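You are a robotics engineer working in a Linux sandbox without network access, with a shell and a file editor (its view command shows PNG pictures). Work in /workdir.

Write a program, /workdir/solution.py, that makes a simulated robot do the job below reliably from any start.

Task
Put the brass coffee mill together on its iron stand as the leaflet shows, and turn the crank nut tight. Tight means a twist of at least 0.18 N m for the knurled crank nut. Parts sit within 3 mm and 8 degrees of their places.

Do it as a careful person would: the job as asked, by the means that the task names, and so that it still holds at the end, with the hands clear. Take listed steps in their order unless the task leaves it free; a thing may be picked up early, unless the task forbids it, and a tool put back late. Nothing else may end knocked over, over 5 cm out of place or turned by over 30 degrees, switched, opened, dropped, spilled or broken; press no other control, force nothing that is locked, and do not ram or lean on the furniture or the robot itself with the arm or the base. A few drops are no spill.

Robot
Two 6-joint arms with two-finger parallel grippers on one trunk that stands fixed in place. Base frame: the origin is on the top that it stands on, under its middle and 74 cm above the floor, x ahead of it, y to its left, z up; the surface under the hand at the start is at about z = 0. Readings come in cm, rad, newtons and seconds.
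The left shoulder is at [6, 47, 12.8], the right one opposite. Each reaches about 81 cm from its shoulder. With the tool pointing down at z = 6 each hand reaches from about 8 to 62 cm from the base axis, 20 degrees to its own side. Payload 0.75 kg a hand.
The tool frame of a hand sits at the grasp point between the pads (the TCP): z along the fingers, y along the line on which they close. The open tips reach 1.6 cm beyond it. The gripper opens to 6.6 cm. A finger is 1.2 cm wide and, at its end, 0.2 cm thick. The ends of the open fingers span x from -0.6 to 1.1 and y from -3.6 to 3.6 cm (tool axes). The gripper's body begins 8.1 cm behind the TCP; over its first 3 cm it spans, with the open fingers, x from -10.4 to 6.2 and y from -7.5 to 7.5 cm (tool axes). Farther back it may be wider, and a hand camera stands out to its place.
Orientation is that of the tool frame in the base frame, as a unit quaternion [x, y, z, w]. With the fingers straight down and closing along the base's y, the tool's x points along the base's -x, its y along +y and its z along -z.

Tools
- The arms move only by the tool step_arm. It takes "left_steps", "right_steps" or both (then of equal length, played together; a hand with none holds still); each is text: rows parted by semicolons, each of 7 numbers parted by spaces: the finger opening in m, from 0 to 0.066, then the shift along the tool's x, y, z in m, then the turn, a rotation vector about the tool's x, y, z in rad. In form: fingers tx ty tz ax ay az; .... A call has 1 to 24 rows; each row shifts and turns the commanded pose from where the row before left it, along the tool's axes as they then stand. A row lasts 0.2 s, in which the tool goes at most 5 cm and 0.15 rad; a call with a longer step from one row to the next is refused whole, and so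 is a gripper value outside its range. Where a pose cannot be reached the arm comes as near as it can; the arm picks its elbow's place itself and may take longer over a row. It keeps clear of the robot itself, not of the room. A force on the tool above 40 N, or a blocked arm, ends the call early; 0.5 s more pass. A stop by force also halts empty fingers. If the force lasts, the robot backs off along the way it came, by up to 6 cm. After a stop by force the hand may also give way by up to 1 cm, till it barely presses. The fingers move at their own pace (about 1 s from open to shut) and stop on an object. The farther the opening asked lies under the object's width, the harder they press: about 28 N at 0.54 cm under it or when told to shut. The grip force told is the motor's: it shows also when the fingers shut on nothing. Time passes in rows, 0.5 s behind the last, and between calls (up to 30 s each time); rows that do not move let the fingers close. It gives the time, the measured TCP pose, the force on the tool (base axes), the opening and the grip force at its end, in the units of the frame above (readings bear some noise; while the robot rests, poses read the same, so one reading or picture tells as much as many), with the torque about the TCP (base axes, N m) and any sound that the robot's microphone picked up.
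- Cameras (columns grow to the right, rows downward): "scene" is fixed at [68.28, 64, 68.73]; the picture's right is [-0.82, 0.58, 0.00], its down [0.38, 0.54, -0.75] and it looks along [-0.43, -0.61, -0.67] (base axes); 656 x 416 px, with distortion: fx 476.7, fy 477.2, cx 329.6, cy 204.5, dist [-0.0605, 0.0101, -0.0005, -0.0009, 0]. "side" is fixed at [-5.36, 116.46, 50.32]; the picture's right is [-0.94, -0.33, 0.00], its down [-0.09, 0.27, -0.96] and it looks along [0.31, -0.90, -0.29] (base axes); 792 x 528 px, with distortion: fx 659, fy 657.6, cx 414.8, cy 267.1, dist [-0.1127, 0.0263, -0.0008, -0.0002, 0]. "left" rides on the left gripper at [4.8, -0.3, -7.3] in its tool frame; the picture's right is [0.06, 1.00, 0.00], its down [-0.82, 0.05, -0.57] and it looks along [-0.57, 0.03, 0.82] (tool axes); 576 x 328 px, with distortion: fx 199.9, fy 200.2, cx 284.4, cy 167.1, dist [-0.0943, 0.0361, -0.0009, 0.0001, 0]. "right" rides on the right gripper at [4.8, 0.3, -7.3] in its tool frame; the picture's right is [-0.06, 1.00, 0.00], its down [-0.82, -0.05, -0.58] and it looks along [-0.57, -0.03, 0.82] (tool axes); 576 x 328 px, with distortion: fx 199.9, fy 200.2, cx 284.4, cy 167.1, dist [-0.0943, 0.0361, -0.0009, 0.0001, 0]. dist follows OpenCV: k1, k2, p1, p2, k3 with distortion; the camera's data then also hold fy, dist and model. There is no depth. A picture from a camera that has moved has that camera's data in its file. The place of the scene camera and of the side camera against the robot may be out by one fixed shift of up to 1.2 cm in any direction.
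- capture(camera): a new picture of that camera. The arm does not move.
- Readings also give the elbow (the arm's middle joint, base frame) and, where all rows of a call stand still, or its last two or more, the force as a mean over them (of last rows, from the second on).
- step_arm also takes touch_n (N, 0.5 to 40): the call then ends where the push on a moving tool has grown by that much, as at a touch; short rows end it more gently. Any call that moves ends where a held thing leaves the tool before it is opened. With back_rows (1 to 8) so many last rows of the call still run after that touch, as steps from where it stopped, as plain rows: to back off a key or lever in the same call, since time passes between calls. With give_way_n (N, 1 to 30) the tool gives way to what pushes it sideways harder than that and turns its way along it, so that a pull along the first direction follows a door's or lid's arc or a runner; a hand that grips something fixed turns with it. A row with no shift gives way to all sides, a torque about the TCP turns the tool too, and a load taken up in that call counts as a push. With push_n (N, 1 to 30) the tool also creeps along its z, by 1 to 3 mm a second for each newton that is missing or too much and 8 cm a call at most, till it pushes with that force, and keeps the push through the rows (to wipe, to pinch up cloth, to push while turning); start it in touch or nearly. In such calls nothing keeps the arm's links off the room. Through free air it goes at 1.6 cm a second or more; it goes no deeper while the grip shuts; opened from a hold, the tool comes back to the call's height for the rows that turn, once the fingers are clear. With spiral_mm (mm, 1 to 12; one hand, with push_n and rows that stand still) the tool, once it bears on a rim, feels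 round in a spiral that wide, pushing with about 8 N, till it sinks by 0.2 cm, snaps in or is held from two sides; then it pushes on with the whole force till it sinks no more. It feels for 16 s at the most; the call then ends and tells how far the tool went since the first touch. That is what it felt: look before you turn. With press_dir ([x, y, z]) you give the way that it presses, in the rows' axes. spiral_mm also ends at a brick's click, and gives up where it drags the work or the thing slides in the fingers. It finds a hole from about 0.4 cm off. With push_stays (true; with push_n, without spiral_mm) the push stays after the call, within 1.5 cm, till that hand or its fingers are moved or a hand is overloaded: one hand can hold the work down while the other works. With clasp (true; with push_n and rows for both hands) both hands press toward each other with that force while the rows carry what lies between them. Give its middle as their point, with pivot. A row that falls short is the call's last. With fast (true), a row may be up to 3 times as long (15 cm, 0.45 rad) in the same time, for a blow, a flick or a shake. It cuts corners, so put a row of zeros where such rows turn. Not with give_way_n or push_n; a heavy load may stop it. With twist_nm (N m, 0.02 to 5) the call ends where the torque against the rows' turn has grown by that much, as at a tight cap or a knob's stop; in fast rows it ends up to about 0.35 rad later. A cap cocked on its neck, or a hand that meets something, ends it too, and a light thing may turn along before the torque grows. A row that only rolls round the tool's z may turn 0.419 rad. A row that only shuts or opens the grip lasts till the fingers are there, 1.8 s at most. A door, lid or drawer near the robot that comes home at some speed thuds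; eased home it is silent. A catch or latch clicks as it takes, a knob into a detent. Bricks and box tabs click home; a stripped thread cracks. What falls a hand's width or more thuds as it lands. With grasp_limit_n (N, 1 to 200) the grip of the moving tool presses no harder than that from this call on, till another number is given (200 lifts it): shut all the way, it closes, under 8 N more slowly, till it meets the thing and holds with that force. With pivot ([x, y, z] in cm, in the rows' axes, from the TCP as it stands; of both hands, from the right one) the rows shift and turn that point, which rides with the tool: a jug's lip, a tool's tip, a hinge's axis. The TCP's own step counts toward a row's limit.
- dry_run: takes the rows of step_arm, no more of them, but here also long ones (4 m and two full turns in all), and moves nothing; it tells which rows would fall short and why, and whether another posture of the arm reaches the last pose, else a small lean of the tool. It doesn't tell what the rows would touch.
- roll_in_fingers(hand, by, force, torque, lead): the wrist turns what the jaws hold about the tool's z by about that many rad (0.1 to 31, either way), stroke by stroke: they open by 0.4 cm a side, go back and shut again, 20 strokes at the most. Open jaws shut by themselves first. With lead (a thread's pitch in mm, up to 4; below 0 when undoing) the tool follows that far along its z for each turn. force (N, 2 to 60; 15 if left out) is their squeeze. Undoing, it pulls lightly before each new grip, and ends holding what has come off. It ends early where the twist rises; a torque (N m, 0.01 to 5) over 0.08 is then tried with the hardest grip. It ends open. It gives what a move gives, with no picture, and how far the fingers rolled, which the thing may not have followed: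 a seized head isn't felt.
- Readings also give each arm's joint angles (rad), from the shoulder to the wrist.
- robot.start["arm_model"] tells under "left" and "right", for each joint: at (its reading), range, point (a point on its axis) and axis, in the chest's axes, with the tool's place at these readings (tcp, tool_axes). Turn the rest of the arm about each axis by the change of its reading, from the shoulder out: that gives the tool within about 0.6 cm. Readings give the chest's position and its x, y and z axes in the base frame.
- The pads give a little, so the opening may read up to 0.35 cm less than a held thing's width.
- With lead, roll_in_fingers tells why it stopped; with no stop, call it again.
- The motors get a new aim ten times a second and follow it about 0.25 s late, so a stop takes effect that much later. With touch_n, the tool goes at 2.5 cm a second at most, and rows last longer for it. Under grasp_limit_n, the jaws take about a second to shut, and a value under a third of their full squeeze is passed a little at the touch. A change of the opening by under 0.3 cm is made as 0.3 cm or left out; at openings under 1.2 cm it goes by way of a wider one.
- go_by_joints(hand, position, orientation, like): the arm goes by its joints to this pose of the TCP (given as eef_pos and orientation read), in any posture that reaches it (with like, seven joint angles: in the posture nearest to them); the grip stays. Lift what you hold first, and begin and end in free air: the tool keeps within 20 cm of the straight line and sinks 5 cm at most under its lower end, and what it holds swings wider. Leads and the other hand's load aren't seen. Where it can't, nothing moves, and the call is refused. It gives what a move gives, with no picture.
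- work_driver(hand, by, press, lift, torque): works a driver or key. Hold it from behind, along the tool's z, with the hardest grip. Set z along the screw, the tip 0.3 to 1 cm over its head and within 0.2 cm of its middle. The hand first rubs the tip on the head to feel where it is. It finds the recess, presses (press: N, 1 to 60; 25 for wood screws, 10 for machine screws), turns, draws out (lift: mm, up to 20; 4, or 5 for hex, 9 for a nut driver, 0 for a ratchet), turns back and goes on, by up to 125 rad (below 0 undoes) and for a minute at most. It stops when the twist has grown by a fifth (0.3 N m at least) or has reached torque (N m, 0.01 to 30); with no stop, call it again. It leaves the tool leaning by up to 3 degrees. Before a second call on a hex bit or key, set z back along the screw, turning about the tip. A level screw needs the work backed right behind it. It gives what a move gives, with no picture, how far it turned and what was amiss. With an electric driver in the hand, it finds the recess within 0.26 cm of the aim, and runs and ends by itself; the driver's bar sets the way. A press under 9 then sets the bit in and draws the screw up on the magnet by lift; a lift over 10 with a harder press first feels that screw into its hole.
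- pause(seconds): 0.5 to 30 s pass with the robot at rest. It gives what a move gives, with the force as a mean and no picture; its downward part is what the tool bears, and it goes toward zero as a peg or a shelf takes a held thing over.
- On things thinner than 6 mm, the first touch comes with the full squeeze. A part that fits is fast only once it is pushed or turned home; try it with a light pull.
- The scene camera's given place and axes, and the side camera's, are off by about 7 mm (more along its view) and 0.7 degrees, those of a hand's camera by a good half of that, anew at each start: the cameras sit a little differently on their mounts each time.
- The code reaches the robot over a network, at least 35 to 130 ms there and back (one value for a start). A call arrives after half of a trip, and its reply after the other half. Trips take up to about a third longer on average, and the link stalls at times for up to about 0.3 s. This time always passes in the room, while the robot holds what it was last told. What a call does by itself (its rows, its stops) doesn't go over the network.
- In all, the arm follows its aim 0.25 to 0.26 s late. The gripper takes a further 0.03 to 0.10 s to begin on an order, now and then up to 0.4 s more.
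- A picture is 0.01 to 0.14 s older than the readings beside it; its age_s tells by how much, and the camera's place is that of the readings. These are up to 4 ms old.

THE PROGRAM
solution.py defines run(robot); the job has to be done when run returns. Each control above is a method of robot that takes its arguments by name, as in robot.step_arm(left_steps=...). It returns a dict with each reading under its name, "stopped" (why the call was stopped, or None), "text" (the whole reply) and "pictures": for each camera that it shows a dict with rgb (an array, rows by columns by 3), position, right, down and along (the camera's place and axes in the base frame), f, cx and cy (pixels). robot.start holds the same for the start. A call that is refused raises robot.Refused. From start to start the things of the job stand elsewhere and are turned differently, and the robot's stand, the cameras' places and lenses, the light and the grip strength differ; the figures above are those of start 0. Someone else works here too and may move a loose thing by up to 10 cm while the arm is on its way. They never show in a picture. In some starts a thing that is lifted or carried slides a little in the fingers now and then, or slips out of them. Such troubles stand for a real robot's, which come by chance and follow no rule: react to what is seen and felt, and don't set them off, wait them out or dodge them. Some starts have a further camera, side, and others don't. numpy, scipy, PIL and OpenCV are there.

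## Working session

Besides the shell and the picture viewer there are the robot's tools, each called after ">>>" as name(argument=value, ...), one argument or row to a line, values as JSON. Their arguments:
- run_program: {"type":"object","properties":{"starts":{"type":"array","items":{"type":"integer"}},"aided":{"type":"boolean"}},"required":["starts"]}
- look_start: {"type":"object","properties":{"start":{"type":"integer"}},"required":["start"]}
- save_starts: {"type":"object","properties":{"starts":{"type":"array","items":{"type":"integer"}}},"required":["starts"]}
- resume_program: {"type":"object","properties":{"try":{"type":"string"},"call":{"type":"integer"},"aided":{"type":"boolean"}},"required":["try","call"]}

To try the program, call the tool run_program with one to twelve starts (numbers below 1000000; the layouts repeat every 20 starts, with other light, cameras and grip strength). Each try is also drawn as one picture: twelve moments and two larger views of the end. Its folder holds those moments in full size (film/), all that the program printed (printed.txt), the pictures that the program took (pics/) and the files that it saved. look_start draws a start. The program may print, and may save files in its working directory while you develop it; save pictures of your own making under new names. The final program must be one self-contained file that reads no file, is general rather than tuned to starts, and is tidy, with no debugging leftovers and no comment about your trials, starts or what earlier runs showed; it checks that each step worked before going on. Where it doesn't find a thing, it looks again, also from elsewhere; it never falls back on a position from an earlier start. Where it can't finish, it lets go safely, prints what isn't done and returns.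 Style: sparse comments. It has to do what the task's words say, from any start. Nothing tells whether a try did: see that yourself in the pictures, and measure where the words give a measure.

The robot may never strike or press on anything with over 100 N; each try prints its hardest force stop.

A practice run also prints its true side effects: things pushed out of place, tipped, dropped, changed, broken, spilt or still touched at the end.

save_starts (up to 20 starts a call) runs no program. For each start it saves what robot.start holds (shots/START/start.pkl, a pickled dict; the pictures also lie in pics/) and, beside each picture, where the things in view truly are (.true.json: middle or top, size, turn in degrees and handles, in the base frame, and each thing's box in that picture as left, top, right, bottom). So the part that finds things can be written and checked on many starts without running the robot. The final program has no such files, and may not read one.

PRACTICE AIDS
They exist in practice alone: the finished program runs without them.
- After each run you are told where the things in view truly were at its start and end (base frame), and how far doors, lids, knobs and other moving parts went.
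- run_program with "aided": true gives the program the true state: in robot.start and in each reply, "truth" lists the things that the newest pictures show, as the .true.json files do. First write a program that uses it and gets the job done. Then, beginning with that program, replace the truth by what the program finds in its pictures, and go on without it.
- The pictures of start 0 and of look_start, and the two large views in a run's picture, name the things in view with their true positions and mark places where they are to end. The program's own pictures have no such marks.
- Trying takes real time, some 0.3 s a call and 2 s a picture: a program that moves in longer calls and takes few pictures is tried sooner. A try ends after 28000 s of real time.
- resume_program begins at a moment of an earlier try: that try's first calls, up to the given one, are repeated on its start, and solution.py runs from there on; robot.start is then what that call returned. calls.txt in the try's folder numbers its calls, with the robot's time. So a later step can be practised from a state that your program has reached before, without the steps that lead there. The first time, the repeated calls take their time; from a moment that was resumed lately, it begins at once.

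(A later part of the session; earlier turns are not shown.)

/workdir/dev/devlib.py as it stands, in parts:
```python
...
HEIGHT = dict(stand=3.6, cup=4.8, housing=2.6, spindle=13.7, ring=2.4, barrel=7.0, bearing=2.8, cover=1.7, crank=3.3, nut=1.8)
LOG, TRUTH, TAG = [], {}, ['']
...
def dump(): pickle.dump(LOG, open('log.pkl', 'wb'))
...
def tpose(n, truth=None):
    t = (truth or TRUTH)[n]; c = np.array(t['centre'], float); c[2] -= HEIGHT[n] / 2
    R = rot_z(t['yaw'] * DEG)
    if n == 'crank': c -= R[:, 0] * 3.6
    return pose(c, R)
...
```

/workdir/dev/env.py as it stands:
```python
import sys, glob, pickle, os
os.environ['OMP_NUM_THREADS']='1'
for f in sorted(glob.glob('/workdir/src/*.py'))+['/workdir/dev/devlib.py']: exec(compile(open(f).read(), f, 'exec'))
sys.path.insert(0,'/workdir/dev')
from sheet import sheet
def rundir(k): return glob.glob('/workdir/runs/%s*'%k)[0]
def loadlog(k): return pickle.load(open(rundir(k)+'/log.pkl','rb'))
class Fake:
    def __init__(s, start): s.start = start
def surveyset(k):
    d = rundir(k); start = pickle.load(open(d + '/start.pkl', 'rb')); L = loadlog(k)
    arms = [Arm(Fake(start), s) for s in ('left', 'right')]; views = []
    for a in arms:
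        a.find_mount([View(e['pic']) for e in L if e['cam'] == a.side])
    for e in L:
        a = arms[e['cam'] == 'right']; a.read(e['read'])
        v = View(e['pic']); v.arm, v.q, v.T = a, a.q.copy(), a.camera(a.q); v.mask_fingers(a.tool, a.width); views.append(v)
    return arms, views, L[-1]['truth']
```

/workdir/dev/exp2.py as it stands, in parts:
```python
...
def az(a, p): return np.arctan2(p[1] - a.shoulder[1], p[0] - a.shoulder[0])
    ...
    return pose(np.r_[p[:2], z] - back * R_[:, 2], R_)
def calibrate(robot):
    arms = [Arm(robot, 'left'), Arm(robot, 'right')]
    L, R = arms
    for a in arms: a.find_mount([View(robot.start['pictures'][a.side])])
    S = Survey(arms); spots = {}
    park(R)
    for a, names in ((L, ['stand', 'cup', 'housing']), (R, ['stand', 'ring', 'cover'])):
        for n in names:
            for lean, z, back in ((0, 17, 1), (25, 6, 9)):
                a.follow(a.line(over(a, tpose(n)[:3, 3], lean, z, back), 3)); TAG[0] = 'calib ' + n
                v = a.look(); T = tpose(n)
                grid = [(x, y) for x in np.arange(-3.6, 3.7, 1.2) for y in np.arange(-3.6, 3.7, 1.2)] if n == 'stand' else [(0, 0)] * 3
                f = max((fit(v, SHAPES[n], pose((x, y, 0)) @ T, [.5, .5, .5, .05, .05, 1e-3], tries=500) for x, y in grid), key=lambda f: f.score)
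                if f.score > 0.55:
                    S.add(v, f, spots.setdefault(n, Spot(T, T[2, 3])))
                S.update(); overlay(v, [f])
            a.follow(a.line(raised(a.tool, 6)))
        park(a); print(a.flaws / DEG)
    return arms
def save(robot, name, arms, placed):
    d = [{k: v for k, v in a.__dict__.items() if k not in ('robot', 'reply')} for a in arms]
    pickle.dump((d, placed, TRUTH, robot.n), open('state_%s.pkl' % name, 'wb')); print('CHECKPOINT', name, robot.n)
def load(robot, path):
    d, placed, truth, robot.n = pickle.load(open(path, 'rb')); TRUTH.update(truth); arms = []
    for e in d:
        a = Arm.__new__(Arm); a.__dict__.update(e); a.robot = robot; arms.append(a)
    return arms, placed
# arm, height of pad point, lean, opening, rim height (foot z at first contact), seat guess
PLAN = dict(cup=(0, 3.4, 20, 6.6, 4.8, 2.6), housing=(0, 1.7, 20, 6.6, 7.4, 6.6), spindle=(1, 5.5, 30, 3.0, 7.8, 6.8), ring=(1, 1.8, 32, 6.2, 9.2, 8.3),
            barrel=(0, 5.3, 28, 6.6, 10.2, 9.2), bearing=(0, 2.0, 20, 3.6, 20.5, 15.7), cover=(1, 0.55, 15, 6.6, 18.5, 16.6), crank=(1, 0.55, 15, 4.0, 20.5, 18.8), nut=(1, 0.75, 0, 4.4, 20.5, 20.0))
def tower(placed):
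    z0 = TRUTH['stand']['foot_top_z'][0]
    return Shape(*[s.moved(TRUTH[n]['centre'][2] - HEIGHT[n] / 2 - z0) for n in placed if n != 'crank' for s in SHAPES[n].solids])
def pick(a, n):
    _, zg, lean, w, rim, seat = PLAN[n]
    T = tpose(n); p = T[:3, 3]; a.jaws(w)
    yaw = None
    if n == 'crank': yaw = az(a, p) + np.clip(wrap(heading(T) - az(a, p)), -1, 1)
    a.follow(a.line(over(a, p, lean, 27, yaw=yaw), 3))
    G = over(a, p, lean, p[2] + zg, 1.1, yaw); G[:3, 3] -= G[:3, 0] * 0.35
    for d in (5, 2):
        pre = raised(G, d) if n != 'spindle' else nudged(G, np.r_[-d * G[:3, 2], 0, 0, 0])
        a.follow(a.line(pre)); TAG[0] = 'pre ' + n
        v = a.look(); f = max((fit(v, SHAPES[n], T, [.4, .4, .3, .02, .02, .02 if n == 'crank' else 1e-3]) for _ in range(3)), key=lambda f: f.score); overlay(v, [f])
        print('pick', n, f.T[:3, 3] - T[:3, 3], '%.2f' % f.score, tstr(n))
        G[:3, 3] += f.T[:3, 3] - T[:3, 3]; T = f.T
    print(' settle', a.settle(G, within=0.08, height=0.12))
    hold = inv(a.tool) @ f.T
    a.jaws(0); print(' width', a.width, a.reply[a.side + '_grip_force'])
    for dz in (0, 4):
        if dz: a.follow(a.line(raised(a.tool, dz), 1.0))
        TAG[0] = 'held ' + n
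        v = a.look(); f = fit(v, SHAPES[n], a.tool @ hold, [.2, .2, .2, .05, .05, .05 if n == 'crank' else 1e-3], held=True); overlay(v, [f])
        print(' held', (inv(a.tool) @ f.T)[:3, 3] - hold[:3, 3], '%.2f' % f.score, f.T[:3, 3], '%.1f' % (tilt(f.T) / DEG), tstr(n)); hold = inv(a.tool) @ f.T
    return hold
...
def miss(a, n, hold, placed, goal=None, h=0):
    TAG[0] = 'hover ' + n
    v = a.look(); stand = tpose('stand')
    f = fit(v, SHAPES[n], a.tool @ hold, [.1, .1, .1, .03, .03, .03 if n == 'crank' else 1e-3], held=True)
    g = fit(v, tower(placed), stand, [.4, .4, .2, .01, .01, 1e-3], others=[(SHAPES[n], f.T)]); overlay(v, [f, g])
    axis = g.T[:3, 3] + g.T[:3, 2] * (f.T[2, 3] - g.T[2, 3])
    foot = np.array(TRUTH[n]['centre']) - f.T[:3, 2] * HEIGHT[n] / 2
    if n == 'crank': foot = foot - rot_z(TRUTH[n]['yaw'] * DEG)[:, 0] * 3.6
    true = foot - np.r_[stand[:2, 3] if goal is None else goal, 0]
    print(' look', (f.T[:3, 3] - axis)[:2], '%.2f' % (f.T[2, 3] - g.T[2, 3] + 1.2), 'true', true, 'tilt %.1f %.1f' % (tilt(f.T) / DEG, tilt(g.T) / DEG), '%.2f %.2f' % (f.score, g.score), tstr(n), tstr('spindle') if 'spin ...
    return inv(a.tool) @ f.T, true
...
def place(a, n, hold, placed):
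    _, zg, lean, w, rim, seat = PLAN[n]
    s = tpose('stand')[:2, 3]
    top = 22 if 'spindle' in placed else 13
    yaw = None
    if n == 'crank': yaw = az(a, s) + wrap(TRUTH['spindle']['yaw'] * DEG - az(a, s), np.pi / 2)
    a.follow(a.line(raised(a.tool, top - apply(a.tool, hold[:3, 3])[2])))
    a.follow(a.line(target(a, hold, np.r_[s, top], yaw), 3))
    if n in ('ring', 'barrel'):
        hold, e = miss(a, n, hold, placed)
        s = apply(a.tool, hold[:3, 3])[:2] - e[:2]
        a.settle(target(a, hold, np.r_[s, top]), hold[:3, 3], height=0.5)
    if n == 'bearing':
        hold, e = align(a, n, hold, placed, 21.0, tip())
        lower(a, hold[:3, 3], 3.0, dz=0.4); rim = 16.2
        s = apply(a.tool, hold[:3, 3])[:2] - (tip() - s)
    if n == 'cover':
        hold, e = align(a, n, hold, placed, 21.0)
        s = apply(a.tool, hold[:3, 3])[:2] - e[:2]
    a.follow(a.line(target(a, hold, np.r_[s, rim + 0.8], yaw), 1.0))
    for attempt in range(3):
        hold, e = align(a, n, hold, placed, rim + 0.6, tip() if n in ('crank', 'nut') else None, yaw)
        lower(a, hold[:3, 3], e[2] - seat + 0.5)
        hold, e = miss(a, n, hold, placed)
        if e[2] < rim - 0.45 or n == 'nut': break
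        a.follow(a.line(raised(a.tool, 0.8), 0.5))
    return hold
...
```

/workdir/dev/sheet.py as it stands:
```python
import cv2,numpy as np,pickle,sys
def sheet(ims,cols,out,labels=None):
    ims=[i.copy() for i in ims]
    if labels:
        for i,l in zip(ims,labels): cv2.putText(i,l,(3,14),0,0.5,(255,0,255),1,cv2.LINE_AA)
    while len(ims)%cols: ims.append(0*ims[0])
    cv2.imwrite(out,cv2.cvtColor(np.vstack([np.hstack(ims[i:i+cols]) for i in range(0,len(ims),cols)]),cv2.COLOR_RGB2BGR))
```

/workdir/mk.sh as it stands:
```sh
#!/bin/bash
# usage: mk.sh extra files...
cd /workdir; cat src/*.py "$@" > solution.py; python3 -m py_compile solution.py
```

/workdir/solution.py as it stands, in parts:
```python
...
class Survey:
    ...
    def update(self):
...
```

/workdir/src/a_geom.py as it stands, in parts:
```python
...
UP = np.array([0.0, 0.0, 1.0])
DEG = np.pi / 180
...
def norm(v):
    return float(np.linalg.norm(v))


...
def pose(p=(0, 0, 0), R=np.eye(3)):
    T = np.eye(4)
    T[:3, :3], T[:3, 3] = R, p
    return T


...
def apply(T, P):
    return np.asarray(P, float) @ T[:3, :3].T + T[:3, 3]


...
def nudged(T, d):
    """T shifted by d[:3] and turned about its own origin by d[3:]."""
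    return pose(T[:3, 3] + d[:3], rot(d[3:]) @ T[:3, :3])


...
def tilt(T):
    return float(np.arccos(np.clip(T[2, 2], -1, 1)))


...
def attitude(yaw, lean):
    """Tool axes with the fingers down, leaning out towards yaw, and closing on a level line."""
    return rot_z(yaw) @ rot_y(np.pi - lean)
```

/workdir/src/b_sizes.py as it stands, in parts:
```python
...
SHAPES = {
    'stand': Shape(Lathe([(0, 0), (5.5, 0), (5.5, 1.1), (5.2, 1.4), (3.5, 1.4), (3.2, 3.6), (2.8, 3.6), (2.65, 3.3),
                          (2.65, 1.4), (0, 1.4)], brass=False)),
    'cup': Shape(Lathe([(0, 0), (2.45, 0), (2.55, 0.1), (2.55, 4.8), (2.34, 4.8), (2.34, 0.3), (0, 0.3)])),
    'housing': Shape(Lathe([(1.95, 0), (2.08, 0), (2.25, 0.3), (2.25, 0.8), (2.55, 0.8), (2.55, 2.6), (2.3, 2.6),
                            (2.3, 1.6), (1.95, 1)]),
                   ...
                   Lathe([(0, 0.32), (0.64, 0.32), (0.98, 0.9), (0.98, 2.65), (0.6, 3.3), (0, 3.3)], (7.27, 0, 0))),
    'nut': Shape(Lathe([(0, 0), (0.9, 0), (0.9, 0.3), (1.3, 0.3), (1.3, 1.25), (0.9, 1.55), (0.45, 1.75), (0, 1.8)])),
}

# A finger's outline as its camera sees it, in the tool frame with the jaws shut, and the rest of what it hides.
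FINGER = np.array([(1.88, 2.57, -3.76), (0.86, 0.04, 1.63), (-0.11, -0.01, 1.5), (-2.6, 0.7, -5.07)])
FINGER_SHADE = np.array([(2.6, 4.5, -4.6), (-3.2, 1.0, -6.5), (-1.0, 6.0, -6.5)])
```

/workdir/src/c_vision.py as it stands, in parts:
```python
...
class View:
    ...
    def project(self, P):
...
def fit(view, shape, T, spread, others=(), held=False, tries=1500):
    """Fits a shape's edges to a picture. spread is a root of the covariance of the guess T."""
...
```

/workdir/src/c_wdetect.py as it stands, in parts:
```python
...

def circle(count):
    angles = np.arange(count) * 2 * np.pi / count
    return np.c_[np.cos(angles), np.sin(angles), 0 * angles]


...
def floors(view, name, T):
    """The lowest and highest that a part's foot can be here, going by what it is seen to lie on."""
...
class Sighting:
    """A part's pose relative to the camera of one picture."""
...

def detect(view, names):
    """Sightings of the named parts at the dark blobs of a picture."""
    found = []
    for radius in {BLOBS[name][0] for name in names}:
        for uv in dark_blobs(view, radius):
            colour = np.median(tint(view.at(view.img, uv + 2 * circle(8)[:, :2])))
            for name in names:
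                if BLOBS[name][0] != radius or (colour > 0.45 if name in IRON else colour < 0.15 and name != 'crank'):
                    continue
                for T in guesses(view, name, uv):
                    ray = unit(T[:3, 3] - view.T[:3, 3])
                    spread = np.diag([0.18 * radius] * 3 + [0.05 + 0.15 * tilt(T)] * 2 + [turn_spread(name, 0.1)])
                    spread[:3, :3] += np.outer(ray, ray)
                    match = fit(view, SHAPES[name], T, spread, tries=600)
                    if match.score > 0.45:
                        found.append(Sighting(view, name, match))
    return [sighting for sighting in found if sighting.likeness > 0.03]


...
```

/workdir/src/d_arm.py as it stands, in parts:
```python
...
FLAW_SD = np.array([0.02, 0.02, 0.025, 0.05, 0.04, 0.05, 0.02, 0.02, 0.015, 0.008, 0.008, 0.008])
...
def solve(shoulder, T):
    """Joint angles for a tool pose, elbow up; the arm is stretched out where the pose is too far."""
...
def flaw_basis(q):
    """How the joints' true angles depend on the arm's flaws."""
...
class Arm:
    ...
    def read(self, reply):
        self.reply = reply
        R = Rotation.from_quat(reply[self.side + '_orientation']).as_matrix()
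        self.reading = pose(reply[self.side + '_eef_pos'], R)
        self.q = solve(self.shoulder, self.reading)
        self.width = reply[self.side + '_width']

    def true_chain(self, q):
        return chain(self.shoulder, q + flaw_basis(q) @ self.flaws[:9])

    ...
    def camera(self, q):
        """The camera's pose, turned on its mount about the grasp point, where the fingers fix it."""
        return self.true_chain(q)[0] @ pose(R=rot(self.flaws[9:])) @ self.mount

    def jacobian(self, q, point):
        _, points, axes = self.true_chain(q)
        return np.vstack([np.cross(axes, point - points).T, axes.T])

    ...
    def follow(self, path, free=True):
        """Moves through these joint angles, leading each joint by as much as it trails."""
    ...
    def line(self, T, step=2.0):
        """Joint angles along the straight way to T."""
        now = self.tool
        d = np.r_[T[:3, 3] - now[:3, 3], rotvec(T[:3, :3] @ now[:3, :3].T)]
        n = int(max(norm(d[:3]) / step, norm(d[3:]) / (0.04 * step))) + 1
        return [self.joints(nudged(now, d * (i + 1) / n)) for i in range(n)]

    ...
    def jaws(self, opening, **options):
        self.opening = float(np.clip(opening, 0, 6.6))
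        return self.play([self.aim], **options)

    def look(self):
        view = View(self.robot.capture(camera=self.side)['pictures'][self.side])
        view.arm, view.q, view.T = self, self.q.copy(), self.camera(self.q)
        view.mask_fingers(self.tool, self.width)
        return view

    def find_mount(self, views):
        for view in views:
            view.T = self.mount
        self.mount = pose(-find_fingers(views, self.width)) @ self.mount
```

```bash
cd /workdir && cat > src/e_map.py <<'E'
# ---------------------------------------------------------------- map

def footprint(name, T):
    """Discs (x, y, radius) that cover a part as seen from above."""
    if name == 'crank':
        return np.c_[apply(T, np.outer(np.linspace(0, 7.27, 6), (1, 0, 0)))[:, :2], np.full(6, 1.0)]
    radius, height = SIZE[name]
    return np.array([[*apply(T, (0, 0, min(height, 5) / 2))[:2], radius]])


def gap(a, b):
    return float((np.linalg.norm(a[:, None, :2] - b[:, :2], axis=2) - a[:, 2:] - b[:, 2]).min())


class Spot:
    """Where a part rests, with the sightings that say so."""

    def __init__(self, name, sightings, support=1.0):
        self.name, self.sightings, self.support, self.T = name, sightings, support, sightings[0].T

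    @property
    def floor(self):
        known = [s.floors[0] for s in self.sightings if s.floors[0] == s.floors[1]]
        return known[0] if known and np.ptp(known) == 0 and 3 * len(known) >= len(self.sightings) else None


class Map:
    """Tells which part lies where, and learns the flaws of both arms from the same sightings."""

    def __init__(self, arms):
        self.arms, self.sightings, self.spots, self.past = arms, [], {}, []

    def candidates(self, name, doubt):
        """The likeliest spots of a part: where sightings at a possible height agree between pictures."""
        sightings = [s for s in self.sightings if s.name == name]
        if not sightings:
            return []
        T = np.array([s.T for s in sightings])
        z, (low, high) = T[:, 2, 3], np.array([s.floors for s in sightings]).T
        worth = np.array([s.likeness for s in sightings]) / FULL_LIKENESS[name]
        worth *= np.exp(-0.5 * ((z - np.clip(z, low, high)) / doubt) ** 2)
        ends = np.hstack([T[:, :3, 3], 3 * T[:, :3, 0] * (name == 'crank')])
        near = np.linalg.norm(ends[:, None] - ends, axis=2) < 1 + 2 * doubt
        spots = []
        for i in np.flatnonzero(worth > 0.4):
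            best = {sightings[j].picture: j for j in np.argsort(worth) if near[i, j] and worth[j] > 0.3}
            chosen = sorted(best.values(), key=lambda j: -worth[j])
            support = worth[chosen] @ (0.5 ** np.arange(1, len(chosen) + 1))
            spots.append(Spot(name, [sightings[j] for j in chosen if worth[j] > 0.6 * worth[chosen[0]]], support))
        spots.sort(key=lambda spot: -spot.support)
        kept = []
        for spot in spots:
            if all(norm(spot.T[:3, 3] - other.T[:3, 3]) > 2.5 for other in kept):
                kept.append(spot)
        return kept[:4]

    def identify(self, names, doubt=0.4):
        """Chooses a spot for as many of these parts as it can, no two in one place."""
        choices = [[]]
        for name in names:
            options = [(spot, footprint(name, spot.T)) for spot in self.candidates(name, doubt)]
            choices += [chosen + [option] for chosen in choices for option in options
                        if all(gap(option[1], taken) > -1 for _, taken in chosen)]
            choices = sorted(choices, key=lambda chosen: -sum(spot.support for spot, _ in chosen))[:60]
        self.spots = {name: spot for name, spot in self.spots.items() if name not in names}
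        self.spots.update({spot.name: spot for spot, _ in choices[0]})
        self.adjust()

    def vacate(self, name):
        """Forgets that anything lies at a part's spot, keeping what it taught about the arms."""
        spot = self.spots.pop(name)
        self.past.append(spot)
        area = footprint(name, spot.T)
        self.sightings = [s for s in self.sightings if gap(footprint(s.name, s.T), area) > -1]

    def adjust(self):
        spots = [spot for spot in [*self.spots.values(), *self.past] if spot.support > 0.5]
        size = 24 + 6 * len(spots)
        for _ in range(3):
            H, g = np.eye(size) * 1e-3, np.zeros(size)
            H[:24, :24] += np.diag(np.tile(FLAW_SD, 2) ** -2)
            g[:24] -= np.concatenate([arm.flaws / FLAW_SD ** 2 for arm in self.arms])
            for k, spot in enumerate(spots):
                own = 24 + 6 * k + np.arange(6)
                for s in spot.sightings:
                    T, tool = s.T, s.arm.true_chain(s.q)[0]
                    miss = np.r_[spot.T[:3, 3] - T[:3, 3], np.cross(T[:3, 2], spot.T[:3, 2])]
                    level = np.eye(6)
                    level[3:, 3:] -= np.outer(T[:3, 2], T[:3, 2])
                    mount = np.vstack([np.cross(tool[:3, :3].T, T[:3, 3] - tool[:3, 3]).T, tool[:3, :3]])
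                    J = level @ np.hstack([s.arm.jacobian(s.q, T[:3, 3]) @ flaw_basis(s.q), mount, -np.eye(6)])
                    index = np.r_[12 * self.arms.index(s.arm) + np.arange(12), own]
                    W = s.info / (1 + miss @ s.info @ miss / 12)
                    H[np.ix_(index, index)] += J.T @ W @ J
                    g[index] += J.T @ W @ miss
                if spot.floor is not None:
                    weight = np.array([0.03, 0.002, 0.002]) ** -2
                    H[own[2:5], own[2:5]] += weight
                    g[own[2:5]] += weight * np.r_[spot.floor - spot.T[2, 3], np.cross(spot.T[:3, 2], UP)[:2]]
            d = np.linalg.solve(H, g)
            for i, arm in enumerate(self.arms):
                arm.flaws = arm.flaws + d[12 * i:12 * i + 12]
            for k, spot in enumerate(spots):
                spot.T = nudged(spot.T, d[24 + 6 * k:][:6])


E
cat >> src/b_sizes.py <<'E'
E
python3 - <<'E'
p='/workdir/src/b_sizes.py'; s=open(p).read()
s=s.replace("(0.9, 0.3), (1.3, 0.3)","(0.9, 0.22), (1.3, 0.22)")
s=s.replace("\n# A finger's outline","""SIZE = {'stand': (5.5, 3.6), 'cup': (2.55, 4.8), 'housing': (2.55, 2.6), 'spindle': (1.4, 13.7), 'ring': (2.2, 2.4),
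        'barrel': (2.55, 7.0), 'bearing': (2.55, 2.8), 'cover': (2.55, 1.7), 'crank': (1.06, 3.3), 'nut': (1.3, 1.8)}

# A finger's outline""",1)
open(p,'w').write(s)
p='/workdir/src/c_wdetect.py'; s=open(p).read()
s=s.replace("\n\ndef circle","""# What likeness a clear view of each part gives: some have edges that seldom show.
FULL_LIKENESS = {'stand': 0.4, 'cup': 0.38, 'housing': 0.33, 'spindle': 0.3, 'ring': 0.38, 'barrel': 0.38,
                 'bearing': 0.28, 'cover': 0.41, 'crank': 0.38, 'nut': 0.43}


def circle""",1)
open(p,'w').write(s)
E
cat > dev/det3.py <<'E'
exec(open('/workdir/dev/env.py').read())
def loadsight(s):
    S,A,tr=pickle.load(open('/workdir/dev/sight_%s.pkl'%s,'rb')); arms=[]
    for sh,m in A:
        a=Arm.__new__(Arm); a.shoulder,a.mount,a.flaws=sh,m,np.zeros(12); arms.append(a)
    out=[]
    for d in S:
        x=Sighting.__new__(Sighting); x.__dict__.update(d); x.arm=arms[d['arm']]; out.append(x)
    return arms,out,tr
for s in sys.argv[1:]:
    arms,S,tr=loadsight(s); M=Map(arms); M.sightings=S; t0=time.time()
    M.identify(['stand'],2.5); M.identify(['stand'],1.0)
    for doubt in (1.0,0.6,0.4,0.4): M.identify(list(SHAPES),doubt)
    out=[]
    for n in SHAPES:
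        if n not in M.spots: out.append('%s MISSING'%n); continue
        sp=M.spots[n]; c=apply(sp.T,(3.6 if n=='crank' else 0,0,HEIGHT[n]/2)); e=c-tr[n]['centre']
        alt=[x.support for x in M.candidates(n,0.4) if norm(x.T[:3,3]-sp.T[:3,3])>2.5]
        out.append('%s %.2f/%.2f n%d e%.1f,%.1f%s'%(n[:4],sp.support,max(alt+[0]),len(sp.sightings),norm(e[:2]),e[2],' WRONG' if norm(e)>2.5 else ''))
    print(s,'%.1fs'%(time.time()-t0),' | '.join(out))
E
python3 dev/det3.py 0 2 3 4 6 8 10 11 14 15 16 19
```

```text
0 0.4s stan 0.81/0.00 n7 e0.2,-0.0 | cup 0.57/0.39 n2 e0.2,-0.0 | hous 0.76/0.00 n4 e0.2,0.0 | spin 0.61/0.00 n4 e0.3,0.0 | ring 0.42/0.00 n2 e0.2,-0.4 | barr 1.02/0.00 n7 e0.2,-0.0 | bear 0.90/0.00 n6 e0.3,0.0 | cove 0.94/0.88 n6 e0.3,-0.1 | cran 0.98/0.23 n5 e2.9,-0.2 WRONG | nut 0.88/0.00 n5 e0.2,-0.0
2 0.4s stan 0.93/0.00 n6 e0.6,0.0 | cup 1.20/0.00 n7 e0.5,-0.0 | hous 0.95/0.00 n5 e0.4,-0.0 | spin 0.80/0.00 n6 e0.8,0.1 | ring 0.90/0.00 n5 e0.5,0.0 | barr 1.12/0.21 n8 e0.6,0.0 | bear 0.90/0.00 n5 e0.5,-0.0 | cove 0.52/0.70 n1 e0.6,-0.0 | cran 0.90/0.00 n4 e4.1,-0.1 WRONG | nut 0.74/0.00 n2 e0.7,-0.1
3 0.3s stan 0.98/0.00 n6 e0.9,-0.0 | cup 0.88/0.21 n3 e1.1,0.0 | hous 0.57/0.00 n2 e1.2,-0.0 | spin 0.83/0.00 n4 e0.9,0.0 | ring 1.10/0.00 n6 e0.8,-0.0 | barr 1.07/0.21 n6 e1.0,-0.0 | bear 0.94/0.52 n5 e1.3,0.0 | cove 0.74/0.81 n2 e0.6,-0.1 | cran 0.97/0.00 n5 e1.4,-0.1 | nut 0.78/0.00 n2 e0.9,-0.0
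4 0.3s stan 0.90/0.00 n6 e0.3,0.0 | cup 0.63/0.00 n3 e0.3,-0.0 | hous 0.63/0.00 n2 e0.4,0.0 | spin 0.48/0.00 n1 e0.6,0.0 | ring 0.54/0.00 n5 e0.3,-0.0 | barr 0.92/0.00 n5 e0.5,-0.0 | bear 0.55/0.32 n2 e0.4,0.1 | cove 0.95/0.53 n5 e0.6,-0.3 | cran 0.63/0.00 n2 e6.8,-0.0 WRONG | nut 0.30/0.00 n1 e0.1,0.4
6 0.3s stan 0.93/0.00 n5 e0.2,0.0 | cup 0.95/0.00 n3 e0.3,-0.0 | hous 0.68/0.00 n2 e0.2,0.0 | spin 0.56/0.00 n3 e0.1,0.0 | ring 1.10/0.00 n4 e0.1,0.0 | barr 1.03/0.00 n6 e0.2,-0.0 | bear 0.97/0.42 n3 e0.2,-0.0 | cove 0.80/0.77 n3 e0.1,-0.0 | cran 0.83/0.00 n3 e1.3,-0.1 | nut 0.61/0.00 n2 e0.0,-0.0
8 0.3s stan 0.92/0.00 n5 e0.9,-0.0 | cup 1.06/0.00 n7 e1.1,-0.0 | hous 0.88/0.00 n1 e1.3,0.0 | spin 0.91/0.00 n3 e0.9,0.1 | ring 0.97/0.00 n4 e0.7,-0.0 | barr 1.09/0.00 n5 e1.3,-0.0 | bear 0.80/0.00 n6 e1.3,-0.0 | cove 0.80/0.76 n3 e0.4,-0.1 | cran 0.52/0.00 n2 e7.0,-0.1 WRONG | nut 0.71/0.20 n2 e1.0,0.0
10 0.3s stan 0.98/0.00 n4 e0.8,0.0 | cup 0.93/0.00 n2 e1.1,0.0 | hous 0.60/0.21 n1 e1.2,-0.0 | spin 1.03/0.00 n3 e0.8,0.0 | ring 0.62/0.00 n3 e0.7,0.1 | barr 1.07/0.00 n5 e1.1,0.0 | bear 0.93/0.44 n5 e1.3,0.0 | cove 0.62/0.86 n1 e0.4,-0.1 | cran 0.91/0.00 n3 e4.7,-0.0 WRONG | nut 0.42/0.00 n1 e0.7,-0.3
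11 0.3s stan 0.91/0.00 n8 e0.4,-0.0 | cup 0.82/0.28 n2 e0.4,0.0 | hous 0.28/0.00 n1 e0.8,-0.1 | spin 0.48/0.00 n3 e0.6,-0.3 | ring 0.77/0.00 n3 e0.5,0.0 | barr 0.61/0.00 n2 e0.3,-0.0 | bear 0.66/0.00 n2 e0.5,0.2 | cove 0.77/0.48 n6 e0.4,-0.1 | cran 0.71/0.00 n3 e6.7,-0.0 WRONG | nut 0.87/0.00 n4 e0.4,-0.0
14 0.3s stan 0.95/0.00 n4 e0.3,0.0 | cup 0.68/0.34 n2 e0.4,0.0 | hous 0.31/0.22 n1 e27.6,-0.1 WRONG | spin 0.42/0.00 n2 e0.3,0.2 | ring 0.71/0.00 n2 e0.3,0.1 | barr 1.00/0.32 n5 e0.4,-0.0 | bear 0.72/0.40 n2 e0.6,0.1 | cove 1.01/0.39 n4 e0.4,0.1 | cran 0.62/0.00 n1 e2.2,-0.1 | nut 0.80/0.00 n3 e0.4,0.0
15 0.4s stan 0.96/0.00 n7 e0.1,-0.0 | cup 0.97/0.26 n4 e0.3,0.0 | hous 1.01/0.25 n5 e0.3,0.0 | spin 0.98/0.00 n3 e0.2,0.0 | ring 1.08/0.00 n7 e0.1,0.1 | barr 1.03/0.00 n7 e0.2,-0.0 | bear 1.19/0.41 n6 e0.3,-0.0 | cove 1.01/0.75 n4 e0.2,-0.0 | cran 0.95/0.00 n3 e6.8,-0.0 WRONG | nut 0.75/0.50 n6 e0.2,0.0
16 0.3s stan 0.88/0.00 n3 e0.5,-0.0 | cup 1.08/0.00 n4 e0.4,-0.1 | hous 1.00/0.29 n4 e0.4,-0.0 | spin 0.82/0.00 n2 e0.8,0.0 | ring 0.60/0.20 n1 e0.5,-0.0 | barr 1.13/0.00 n6 e0.6,0.0 | bear 1.14/0.35 n6 e0.5,0.0 | cove 0.43/0.83 n1 e0.9,0.2 | cran 0.69/0.00 n2 e4.3,-0.0 WRONG | nut 0.80/0.29 n4 e0.6,0.0
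19 0.3s stan 0.86/0.00 n4 e0.4,-0.0 | cup 0.67/0.27 n2 e0.3,-0.2 | hous 0.31/0.28 n1 e0.7,0.2 | spin 0.56/0.00 n2 e0.6,0.1 | ring 1.00/0.00 n8 e0.2,-0.1 | barr 0.97/0.00 n7 e0.6,-0.0 | bear 0.51/0.00 n2 e1.1,0.4 | cove 0.79/0.46 n4 e0.7,-0.1 | cran 0.64/0.00 n2 e0.5,-0.1 | nut 0.75/0.00 n3 e0.8,0.0
```

```bash
cd /workdir && python3 - <<'E'
p='/workdir/src/e_map.py'; s=open(p).read()
s=s.replace("""                own = 24 + 6 * k + np.arange(6)
""","""                own = 24 + 6 * k + np.arange(6)
                H[own[3:], own[3:]] += 10
""")
open(p,'w').write(s)
E
python3 dev/det3.py 0 2 3 4 6 8 10 11 14 15 16 19 | grep -o "cran[^|]*"; cat > dev/det4.py <<'E'
import sys; a=sys.argv[1:]; sys.argv=sys.argv[:1]
exec(open('/workdir/dev/det3.py').read())
for s,n in zip(a[::2],a[1::2]):
    arms,S,tr=loadsight(s); M=Map(arms); M.sightings=S
    M.identify(['stand'],2.5); M.identify(['stand'],1.0)
    for doubt in (1.0,0.6,0.4,0.4): M.identify(list(SHAPES),doubt)
    print(s,n,tr[n]['centre'],tr[n]['tilt'])
    for x in S:
        c=apply(x.T,(0,0,HEIGHT[x.name]/2))
        if norm(c[:2]-tr[n]['centre'][:2])<2.5 and x.likeness>0.1: print('  ',x.picture,x.name,x.T[:3,3],'%.2f'%x.likeness,x.floors,'%.0f'%(tilt(x.T)/DEG))
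E
python3 dev/det4.py 14 housing 11 housing 19 housing
```

```text
cran 0.98/0.23 n6 e0.8,-0.1 
cran 0.90/0.00 n4 e1.4,-0.1 
cran 0.97/0.00 n5 e0.6,-0.1 
cran 0.63/0.00 n2 e0.7,-0.1 
cran 0.83/0.00 n3 e0.1,-0.1 
cran 0.53/0.00 n2 e0.6,-0.1 
cran 0.91/0.00 n3 e0.7,-0.1 
cran 0.71/0.00 n3 e1.6,-0.0 
cran 0.62/0.00 n1 e0.1,-0.1 
cran 0.95/0.00 n3 e1.0,-0.1 
cran 0.69/0.00 n2 e0.4,-0.1 
cran 0.64/0.00 n2 e0.4,-0.1 
14 housing [14.0, 20.0, 2.5] 0
   3 cup [13.95 19.79 -2.92] 0.40 (0.0, 1.6) 4
   3 cup [13.87 19.92 -2.92] 0.37 (0.0, 1.6) 2
   3 housing [13.74 19.94 -0.48] 0.34 (1.2, 1.2) 4
   3 housing [13.75 19.94 -0.48] 0.34 (1.2, 1.2) 4
   3 barrel [13.54 19.7  -5.12] 0.34 (1.2, 1.2) 4
   3 barrel [13.95 19.86 -4.95] 0.33 (1.2, 1.2) 3
   3 barrel [13.42 19.69 -4.99] 0.32 (1.2, 1.2) 5
   3 barrel [13.45 19.75 -4.93] 0.35 (1.2, 1.2) 4
   3 barrel [13.48 19.73 -5.05] 0.33 (1.2, 1.2) 4
   3 bearing [13.8  20.09  1.12] 0.19 (1.2, 1.2) 3
   3 cover [13.82 19.98  0.91] 0.31 (1.2, 1.2) 1
   8 cup [13.73 19.18 -0.35] 0.20 (0.0, 1.6) 2
   8 housing [13.73 20.51  1.14] 0.14 (0.0, 1.6) 2
   8 housing [13.72 19.99  1.42] 0.14 (0.0, 1.6) 2
   8 cover [13.77 20.73  2.5 ] 0.15 (1.2, 1.2) 3
11 housing [14.0, 25.0, 2.5] 0
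   0 cup [13.24 23.14 -4.13] 0.18 (0.0, 1.6) 6
   0 housing [13.43 24.62 -0.06] 0.21 (1.2, 1.2) 1
   0 housing [13.44 24.63 -0.04] 0.21 (1.2, 1.2) 1
   0 cover [13.88 25.85  3.62] 0.18 (1.2, 1.2) 3
   3 cup [14.07 25.43 -3.23] 0.48 (1.2, 1.2) 3
   3 cup [14.07 25.43 -3.22] 0.48 (1.2, 1.2) 3
   3 housing [13.74 25.37 -0.73] 0.25 (1.2, 1.2) 3
   3 housing [13.77 25.3  -0.78] 0.24 (1.2, 1.2) 2
   3 barrel [13.98 25.39 -5.29] 0.28 (0.0, 1.6) 1
   3 barrel [14.02 25.32 -5.29] 0.27 (0.0, 1.6) 1
   3 barrel [14.29 25.25 -5.27] 0.29 (0.0, 1.6) 4
   3 barrel [14.21 25.24 -5.27] 0.29 (0.0, 1.6) 3
   3 barrel [14.09 25.27 -5.26] 0.29 (0.0, 1.6) 2
   3 cover [13.86 25.34  0.84] 0.28 (1.2, 1.2) 3
   8 nut [12.88 26.55  2.57] 0.12 (0.0, 1.6) 4
   8 cup [13.71 25.61 -1.  ] 0.25 (0.0, 1.6) 2
   8 housing [13.7  25.73  1.12] 0.18 (0.0, 1.6) 3
   8 cover [13.81 27.43  1.81] 0.20 (1.2, 1.2) 4
19 housing [26.0, 39.0, 1.9] 18
   0 cup [26.75 40.51 -3.83] 0.23 (0.0, 1.6) 9
   0 cup [25.77 38.68 -1.75] 0.19 (0.0, 1.6) 15
   0 cup [25.69 38.65 -1.66] 0.19 (0.0, 1.6) 15
   0 housing [25.39 38.99  0.84] 0.21 (0.0, 1.6) 18
   0 housing [25.38 38.99  0.84] 0.20 (0.0, 1.6) 19
   0 cover [25.1  39.48  3.17] 0.21 (0.0, 1.6) 2
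   0 cover [25.94 39.81  1.13] 0.26 (0.0, 1.6) 24
```

```bash
cd /workdir && cat > dev/z1.py <<'E'
exec(open('/workdir/dev/env.py').read())
ims=[]
for s,k,n in ((14,3,'housing'),(11,3,'housing'),(11,0,'housing'),(19,0,'housing'),(14,8,'housing'),(0,0,'cup')):
    arms,views,tr=surveyset('012_start%s'%s); v=views[k]
    uv=v.project(np.array(tr[n]['centre'])); u,w=np.clip(uv,50,v.size-50).astype(int)
    ims.append(cv2.resize(v.img[w-50:w+50,u-50:u+50].astype(np.uint8),None,fx=4,fy=4,interpolation=cv2.INTER_CUBIC))
cv2.imwrite('/workdir/pics/s.png',np.vstack([np.hstack(ims[:3]),np.hstack(ims[3:])])[...,::-1])
E
python3 dev/z1.py
```

```text
(no output)
```

View /workdir/pics/s.png

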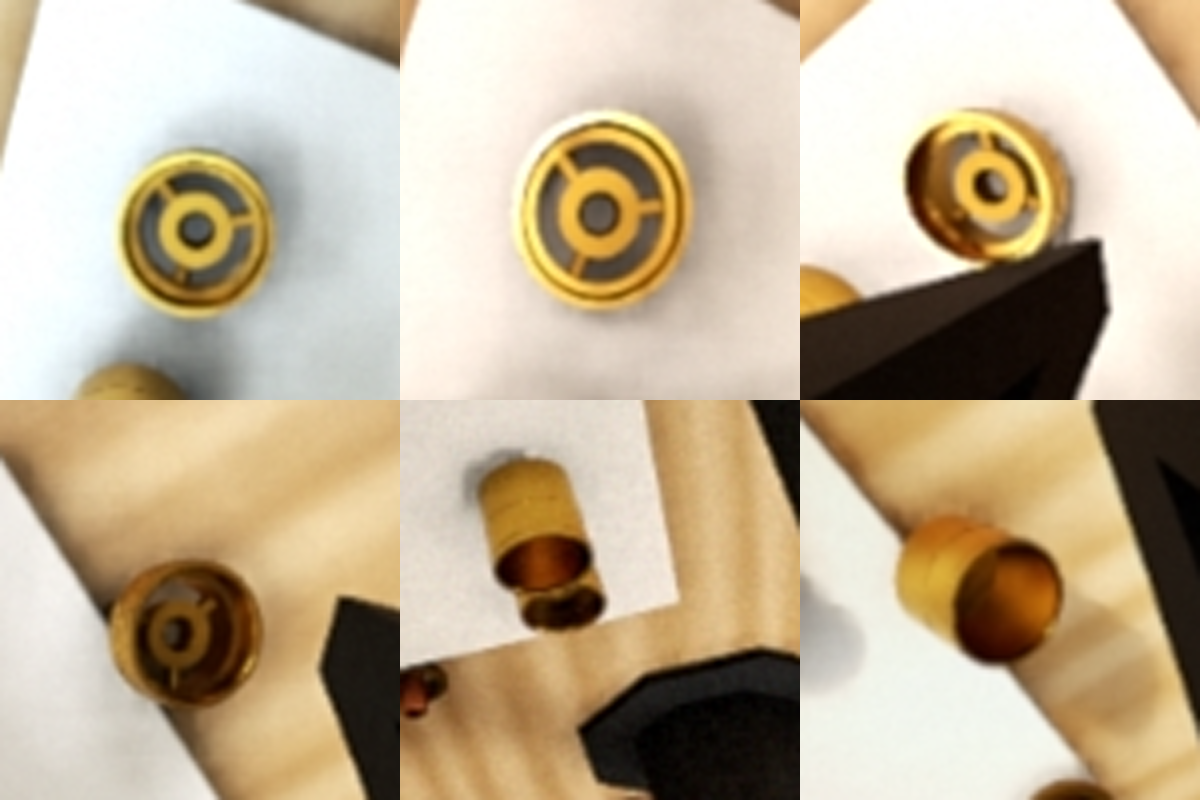

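```bash
cd /workdir && python3 - <<'E'
p='/workdir/src/c_wdetect.py'; s=open(p).read()
s=s.replace("def detect(view, names):","def detect(view, names, depth=0.4):").replace("np.outer(ray, ray)\n","np.outer(ray, ray) * depth\n")
s=s.replace("""                    spread[:3, :3] += np.outer(ray, ray) * depth
""","""                    spread[:3, :3] += np.outer(ray, ray) * (depth - 0.18 * radius)
""")
s=s.replace('''    found = []
    for radius in''','''    found, view.T = [], view.arm.camera(view.q)
    for radius in''')
open(p,'w').write(s)
E
cat > dev/det5.py <<'E'
exec(open('/workdir/dev/env.py').read())
for s in sys.argv[1:]:
    arms,views,tr=surveyset('012_start%s'%s); t0=time.time(); M=Map(arms)
    for v in views: M.sightings+=detect(v,['stand'],2.0)
    M.identify(['stand'],2.5); M.identify(['stand'],1.0)
    for v in views: M.sightings+=detect(v,list(SHAPES)[1:],0.5)
    for doubt in (0.8,0.5,0.4): M.identify(list(SHAPES),doubt)
    out=[]
    for n in SHAPES:
        if n not in M.spots: out.append('%s MISSING'%n); continue
        sp=M.spots[n]; c=apply(sp.T,(3.6 if n=='crank' else 0,0,HEIGHT[n]/2)); e=c-tr[n]['centre']
        alt=[x.support for x in M.candidates(n,0.4) if norm(x.T[:3,3]-sp.T[:3,3])>2.5]
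        out.append('%s %.2f/%.2f n%d e%.1f,%.1f%s'%(n[:4],sp.support,max(alt+[0]),len(sp.sightings),norm(e[:2]),e[2],' WRONG' if norm(e)>2.5 else ''))
    print(s,'%.1fs'%(time.time()-t0),' | '.join(out))
E
(python3 dev/det5.py 0 2 3 4 6 8 & python3 dev/det5.py 10 11 14 15 16 19; wait)
```

```text
0 30.1s stan 0.82/0.00 n7 e0.3,-0.0 | cup 0.58/0.39 n2 e0.2,-0.0 | hous 0.63/0.25 n3 e0.2,0.0 | spin 0.70/0.00 n5 e0.4,0.1 | ring 0.64/0.00 n3 e0.3,-0.0 | barr 1.03/0.00 n7 e0.3,-0.0 | bear 0.92/0.00 n5 e0.3,0.0 | cove 0.93/0.90 n6 e0.4,-0.1 | cran 0.96/0.23 n4 e0.4,-0.2 | nut 0.87/0.00 n5 e0.3,0.0
2 26.0s stan 0.91/0.00 n6 e0.5,-0.0 | cup 1.09/0.29 n5 e0.4,-0.0 | hous 0.93/0.22 n5 e0.4,-0.0 | spin 0.83/0.00 n6 e0.7,0.1 | ring 0.78/0.00 n5 e0.4,-0.0 | barr 1.10/0.21 n8 e0.5,0.0 | bear 0.89/0.00 n5 e0.4,0.0 | cove 0.47/0.71 n2 e34.6,0.5 WRONG | cran 0.92/0.00 n5 e1.3,-0.1 | nut 0.89/0.31 n5 e0.6,-0.0
3 37.5s stan 0.99/0.00 n6 e1.1,0.0 | cup 0.55/0.41 n3 e1.2,-0.0 | hous 0.70/0.00 n3 e1.2,-0.0 | spin 0.86/0.00 n3 e1.1,0.0 | ring 1.10/0.00 n6 e0.9,0.0 | barr 1.09/0.36 n6 e1.2,-0.0 | bear 0.96/0.58 n5 e1.3,0.0 | cove 0.91/0.81 n3 e0.7,-0.1 | cran 1.01/0.00 n5 e0.7,-0.1 | nut 0.86/0.00 n6 e1.0,0.0
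4 37.0s stan 0.90/0.00 n6 e0.3,0.0 | cup 0.56/0.00 n4 e0.4,-0.0 | hous 0.59/0.00 n2 e0.5,0.0 | spin 0.67/0.00 n4 e0.5,0.1 | ring 0.67/0.00 n3 e0.3,-0.0 | barr 0.98/0.00 n6 e0.5,-0.0 | bear 0.55/0.35 n2 e0.4,0.2 | cove 0.95/0.63 n5 e0.6,-0.3 | cran 0.61/0.00 n2 e0.3,-0.1 | nut 0.87/0.23 n5 e0.4,-0.0
6 38.7s stan 0.93/0.00 n5 e0.2,0.0 | cup 0.62/0.25 n2 e0.3,-0.0 | hous 0.70/0.00 n2 e0.2,0.0 | spin 0.80/0.00 n4 e0.1,0.1 | ring 1.10/0.00 n4 e0.1,0.0 | barr 1.11/0.00 n6 e0.2,-0.0 | bear 0.97/0.00 n3 e0.2,-0.0 | cove 0.54/0.79 n1 e0.2,-0.0 | cran 0.87/0.00 n4 e0.3,-0.1 | nut 0.79/0.23 n2 e0.1,0.0
8 27.9s stan 0.93/0.00 n6 e0.9,-0.0 | cup 1.03/0.28 n6 e1.1,-0.0 | hous 0.75/0.00 n5 e1.1,-0.0 | spin 0.95/0.00 n4 e0.9,0.1 | ring 0.95/0.00 n4 e0.7,-0.0 | barr 1.11/0.31 n5 e1.3,0.0 | bear 0.83/0.29 n6 e1.3,-0.0 | cove 0.68/0.74 n2 e0.4,-0.1 | cran 0.87/0.00 n3 e0.9,-0.1 | nut 0.70/0.23 n3 e1.0,0.0
10 33.1s stan 0.98/0.00 n4 e0.7,0.0 | cup 0.88/0.27 n4 e1.0,0.0 | hous 0.52/0.00 n1 e1.2,-0.0 | spin 1.07/0.00 n3 e0.8,0.0 | ring 0.72/0.00 n3 e0.7,0.0 | barr 1.10/0.00 n5 e1.0,-0.0 | bear 0.85/0.44 n3 e1.2,-0.1 | cove 0.49/0.80 n1 e0.4,-0.0 | cran 0.89/0.22 n3 e0.6,-0.1 | nut 0.66/0.00 n1 e0.5,-0.0
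11 39.9s stan 0.91/0.00 n8 e0.4,-0.0 | cup 0.27/0.29 n1 e0.4,0.4 | housing MISSING | spin 0.47/0.00 n2 e0.5,-0.2 | ring 0.76/0.00 n3 e0.5,0.0 | barr 0.77/0.26 n3 e0.3,0.0 | bear 0.66/0.00 n2 e0.5,0.2 | cove 0.78/0.48 n6 e0.4,-0.1 | cran 0.68/0.00 n3 e1.1,-0.0 | nut 0.91/0.00 n7 e0.3,-0.0
14 32.8s stan 0.93/0.00 n5 e0.3,-0.0 | cup 0.64/0.26 n2 e0.4,-0.0 | hous 0.29/0.22 n1 e27.5,-0.4 WRONG | spin 0.77/0.00 n3 e0.2,0.1 | ring 0.43/0.00 n1 e0.3,0.4 | barr 1.00/0.33 n5 e0.3,0.0 | bear 0.88/0.33 n3 e0.6,0.5 | cove 0.93/0.49 n3 e0.4,-0.1 | cran 0.65/0.00 n1 e0.3,-0.1 | nut 0.87/0.28 n5 e0.3,0.0
15 35.3s stan 0.95/0.00 n7 e0.1,-0.0 | cup 0.97/0.27 n4 e0.3,0.0 | hous 0.98/0.36 n4 e0.3,0.0 | spin 1.11/0.00 n4 e0.2,0.0 | ring 1.07/0.00 n6 e0.1,0.1 | barr 1.04/0.00 n6 e0.2,-0.0 | bear 1.23/0.61 n6 e0.3,-0.0 | cove 1.03/0.85 n5 e0.2,-0.0 | cran 0.75/0.00 n2 e0.2,-0.1 | nut 0.95/0.52 n6 e0.2,0.0
16 30.9s stan 0.88/0.00 n4 e0.5,-0.0 | cup 1.07/0.22 n5 e0.4,-0.1 | hous 1.01/0.43 n4 e0.5,-0.0 | spin 1.04/0.00 n3 e0.8,0.0 | ring 0.59/0.23 n1 e0.5,-0.0 | barr 1.14/0.21 n6 e0.7,0.0 | bear 1.13/0.00 n7 e0.6,0.0 | cove 0.42/0.85 n1 e0.9,0.1 | cran 0.72/0.00 n2 e0.6,-0.0 | nut 0.88/0.30 n7 e0.6,0.0
19 36.7s stan 0.85/0.00 n5 e0.4,-0.0 | cup 0.70/0.29 n2 e0.4,-0.1 | hous 0.31/0.26 n1 e0.8,0.2 | spin 0.75/0.00 n6 e0.6,0.1 | ring 1.00/0.00 n8 e0.2,-0.0 | barr 1.04/0.24 n6 e0.6,-0.0 | bear 0.52/0.00 n2 e1.1,0.5 | cove 0.79/0.43 n4 e0.7,-0.0 | cran 0.69/0.00 n3 e0.5,-0.1 | nut 0.91/0.21 n5 e0.7,0.0
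```

```bash
cd /workdir && python3 - <<'E'
p='/workdir/src/c_wdetect.py'; s=open(p).read()
s=s.replace("def detect(view, names, depth=0.4):","def detect(view, names):").replace("np.outer(ray, ray) * (depth - 0.18 * radius)","np.outer(ray, ray)")
open(p,'w').write(s)
p='/workdir/dev/exp2.py'; s=open(p).read()
i=s.index('def calibrate'); j=s.index('def save')
s=s[:i]+'''SPOT = {}
def spot(a, x, y, z, lean):
    p = np.array([x, y * np.sign(a.shoulder[1]), z]); return pose(p, attitude(az(a, p), lean * DEG))
def calibrate(robot):
    arms = [Arm(robot, 'left'), Arm(robot, 'right')]; M = Map(arms); views = []
    for a in arms: a.follow(a.line(spot(a, 20, 36, 24, -10), 3))
    for a in arms:
        mine = []
        for k, s in enumerate([(20, 36, 22, -10), (34, 28, 22, -10), (28, 12, 22, 0), (14, 20, 22, -5), (24, 22, 21, 22)]):
            a.follow(a.line(spot(a, *s), 3)); TAG[0] = 'survey %d' % k; mine.append(a.look())
        a.find_mount(mine); views += mine
        a.follow(a.line(spot(a, 20, 38, 26, 0), 3))
    for v in views: M.sightings += detect(v, list(SHAPES))
    M.identify(['stand'], 2.5); M.identify(['stand'], 1.0)
    for doubt in (1.0, 0.6, 0.4, 0.4): M.identify(list(SHAPES), doubt)
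    for n, sp in M.spots.items(): SPOT[n] = sp.T; print(n, '%.2f' % sp.support, sp.T[:3, 3] - tpose(n)[:3, 3])
    return arms
'''+s[j:]
s=s.replace("pickle.dump((d, placed, TRUTH, robot.n)","pickle.dump((d, placed, TRUTH, robot.n, SPOT)").replace("d, placed, truth, robot.n = pickle.load(open(path, 'rb')); TRUTH.update(truth)","d, placed, truth, robot.n, sp = pickle.load(open(path, 'rb')); SPOT.update(sp); TRUTH.update(truth)")
s=s.replace("T = tpose(n); p = T[:3, 3]; a.jaws(w)","T = SPOT[n]; p = T[:3, 3]; a.jaws(w)")
s=s.replace("g = fit(v, tower(placed), stand,","g = fit(v, tower(placed), SPOT['stand'],")
s=s.replace("    s = tpose('stand')[:2, 3]\n","    s = SPOT['stand'][:2, 3]\n")
s=s.replace("barrel=(0, 5.3, 28, 6.6, 10.2, 9.2)","barrel=(0, 5.3, 28, 6.6, 10.6, 9.2)").replace("6.2, 9.2, 8.3)","6.2, 9.2, 8.2)")
open(p,'w').write(s)
E
grep -n "SPOT" dev/exp2.py | head -20; ./mk.sh dev/devlib.py dev/exp2.py
```

```text
13:SPOT = {}
28:    for n, sp in M.spots.items(): SPOT[n] = sp.T; print(n, '%.2f' % sp.support, sp.T[:3, 3] - tpose(n)[:3, 3])
32:    pickle.dump((d, placed, TRUTH, robot.n, SPOT), open('state_%s.pkl' % name, 'wb')); print('CHECKPOINT', name, robot.n)
34:    d, placed, truth, robot.n, sp = pickle.load(open(path, 'rb')); SPOT.update(sp); TRUTH.update(truth); arms = []
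46:    T = SPOT[n]; p = T[:3, 3]; a.jaws(w)
74:    g = fit(v, tower(placed), SPOT['stand'], [.4, .4, .2, .01, .01, 1e-3], others=[(SHAPES[n], f.T)]); overlay(v, [f, g])
102:    s = SPOT['stand'][:2, 3]
```

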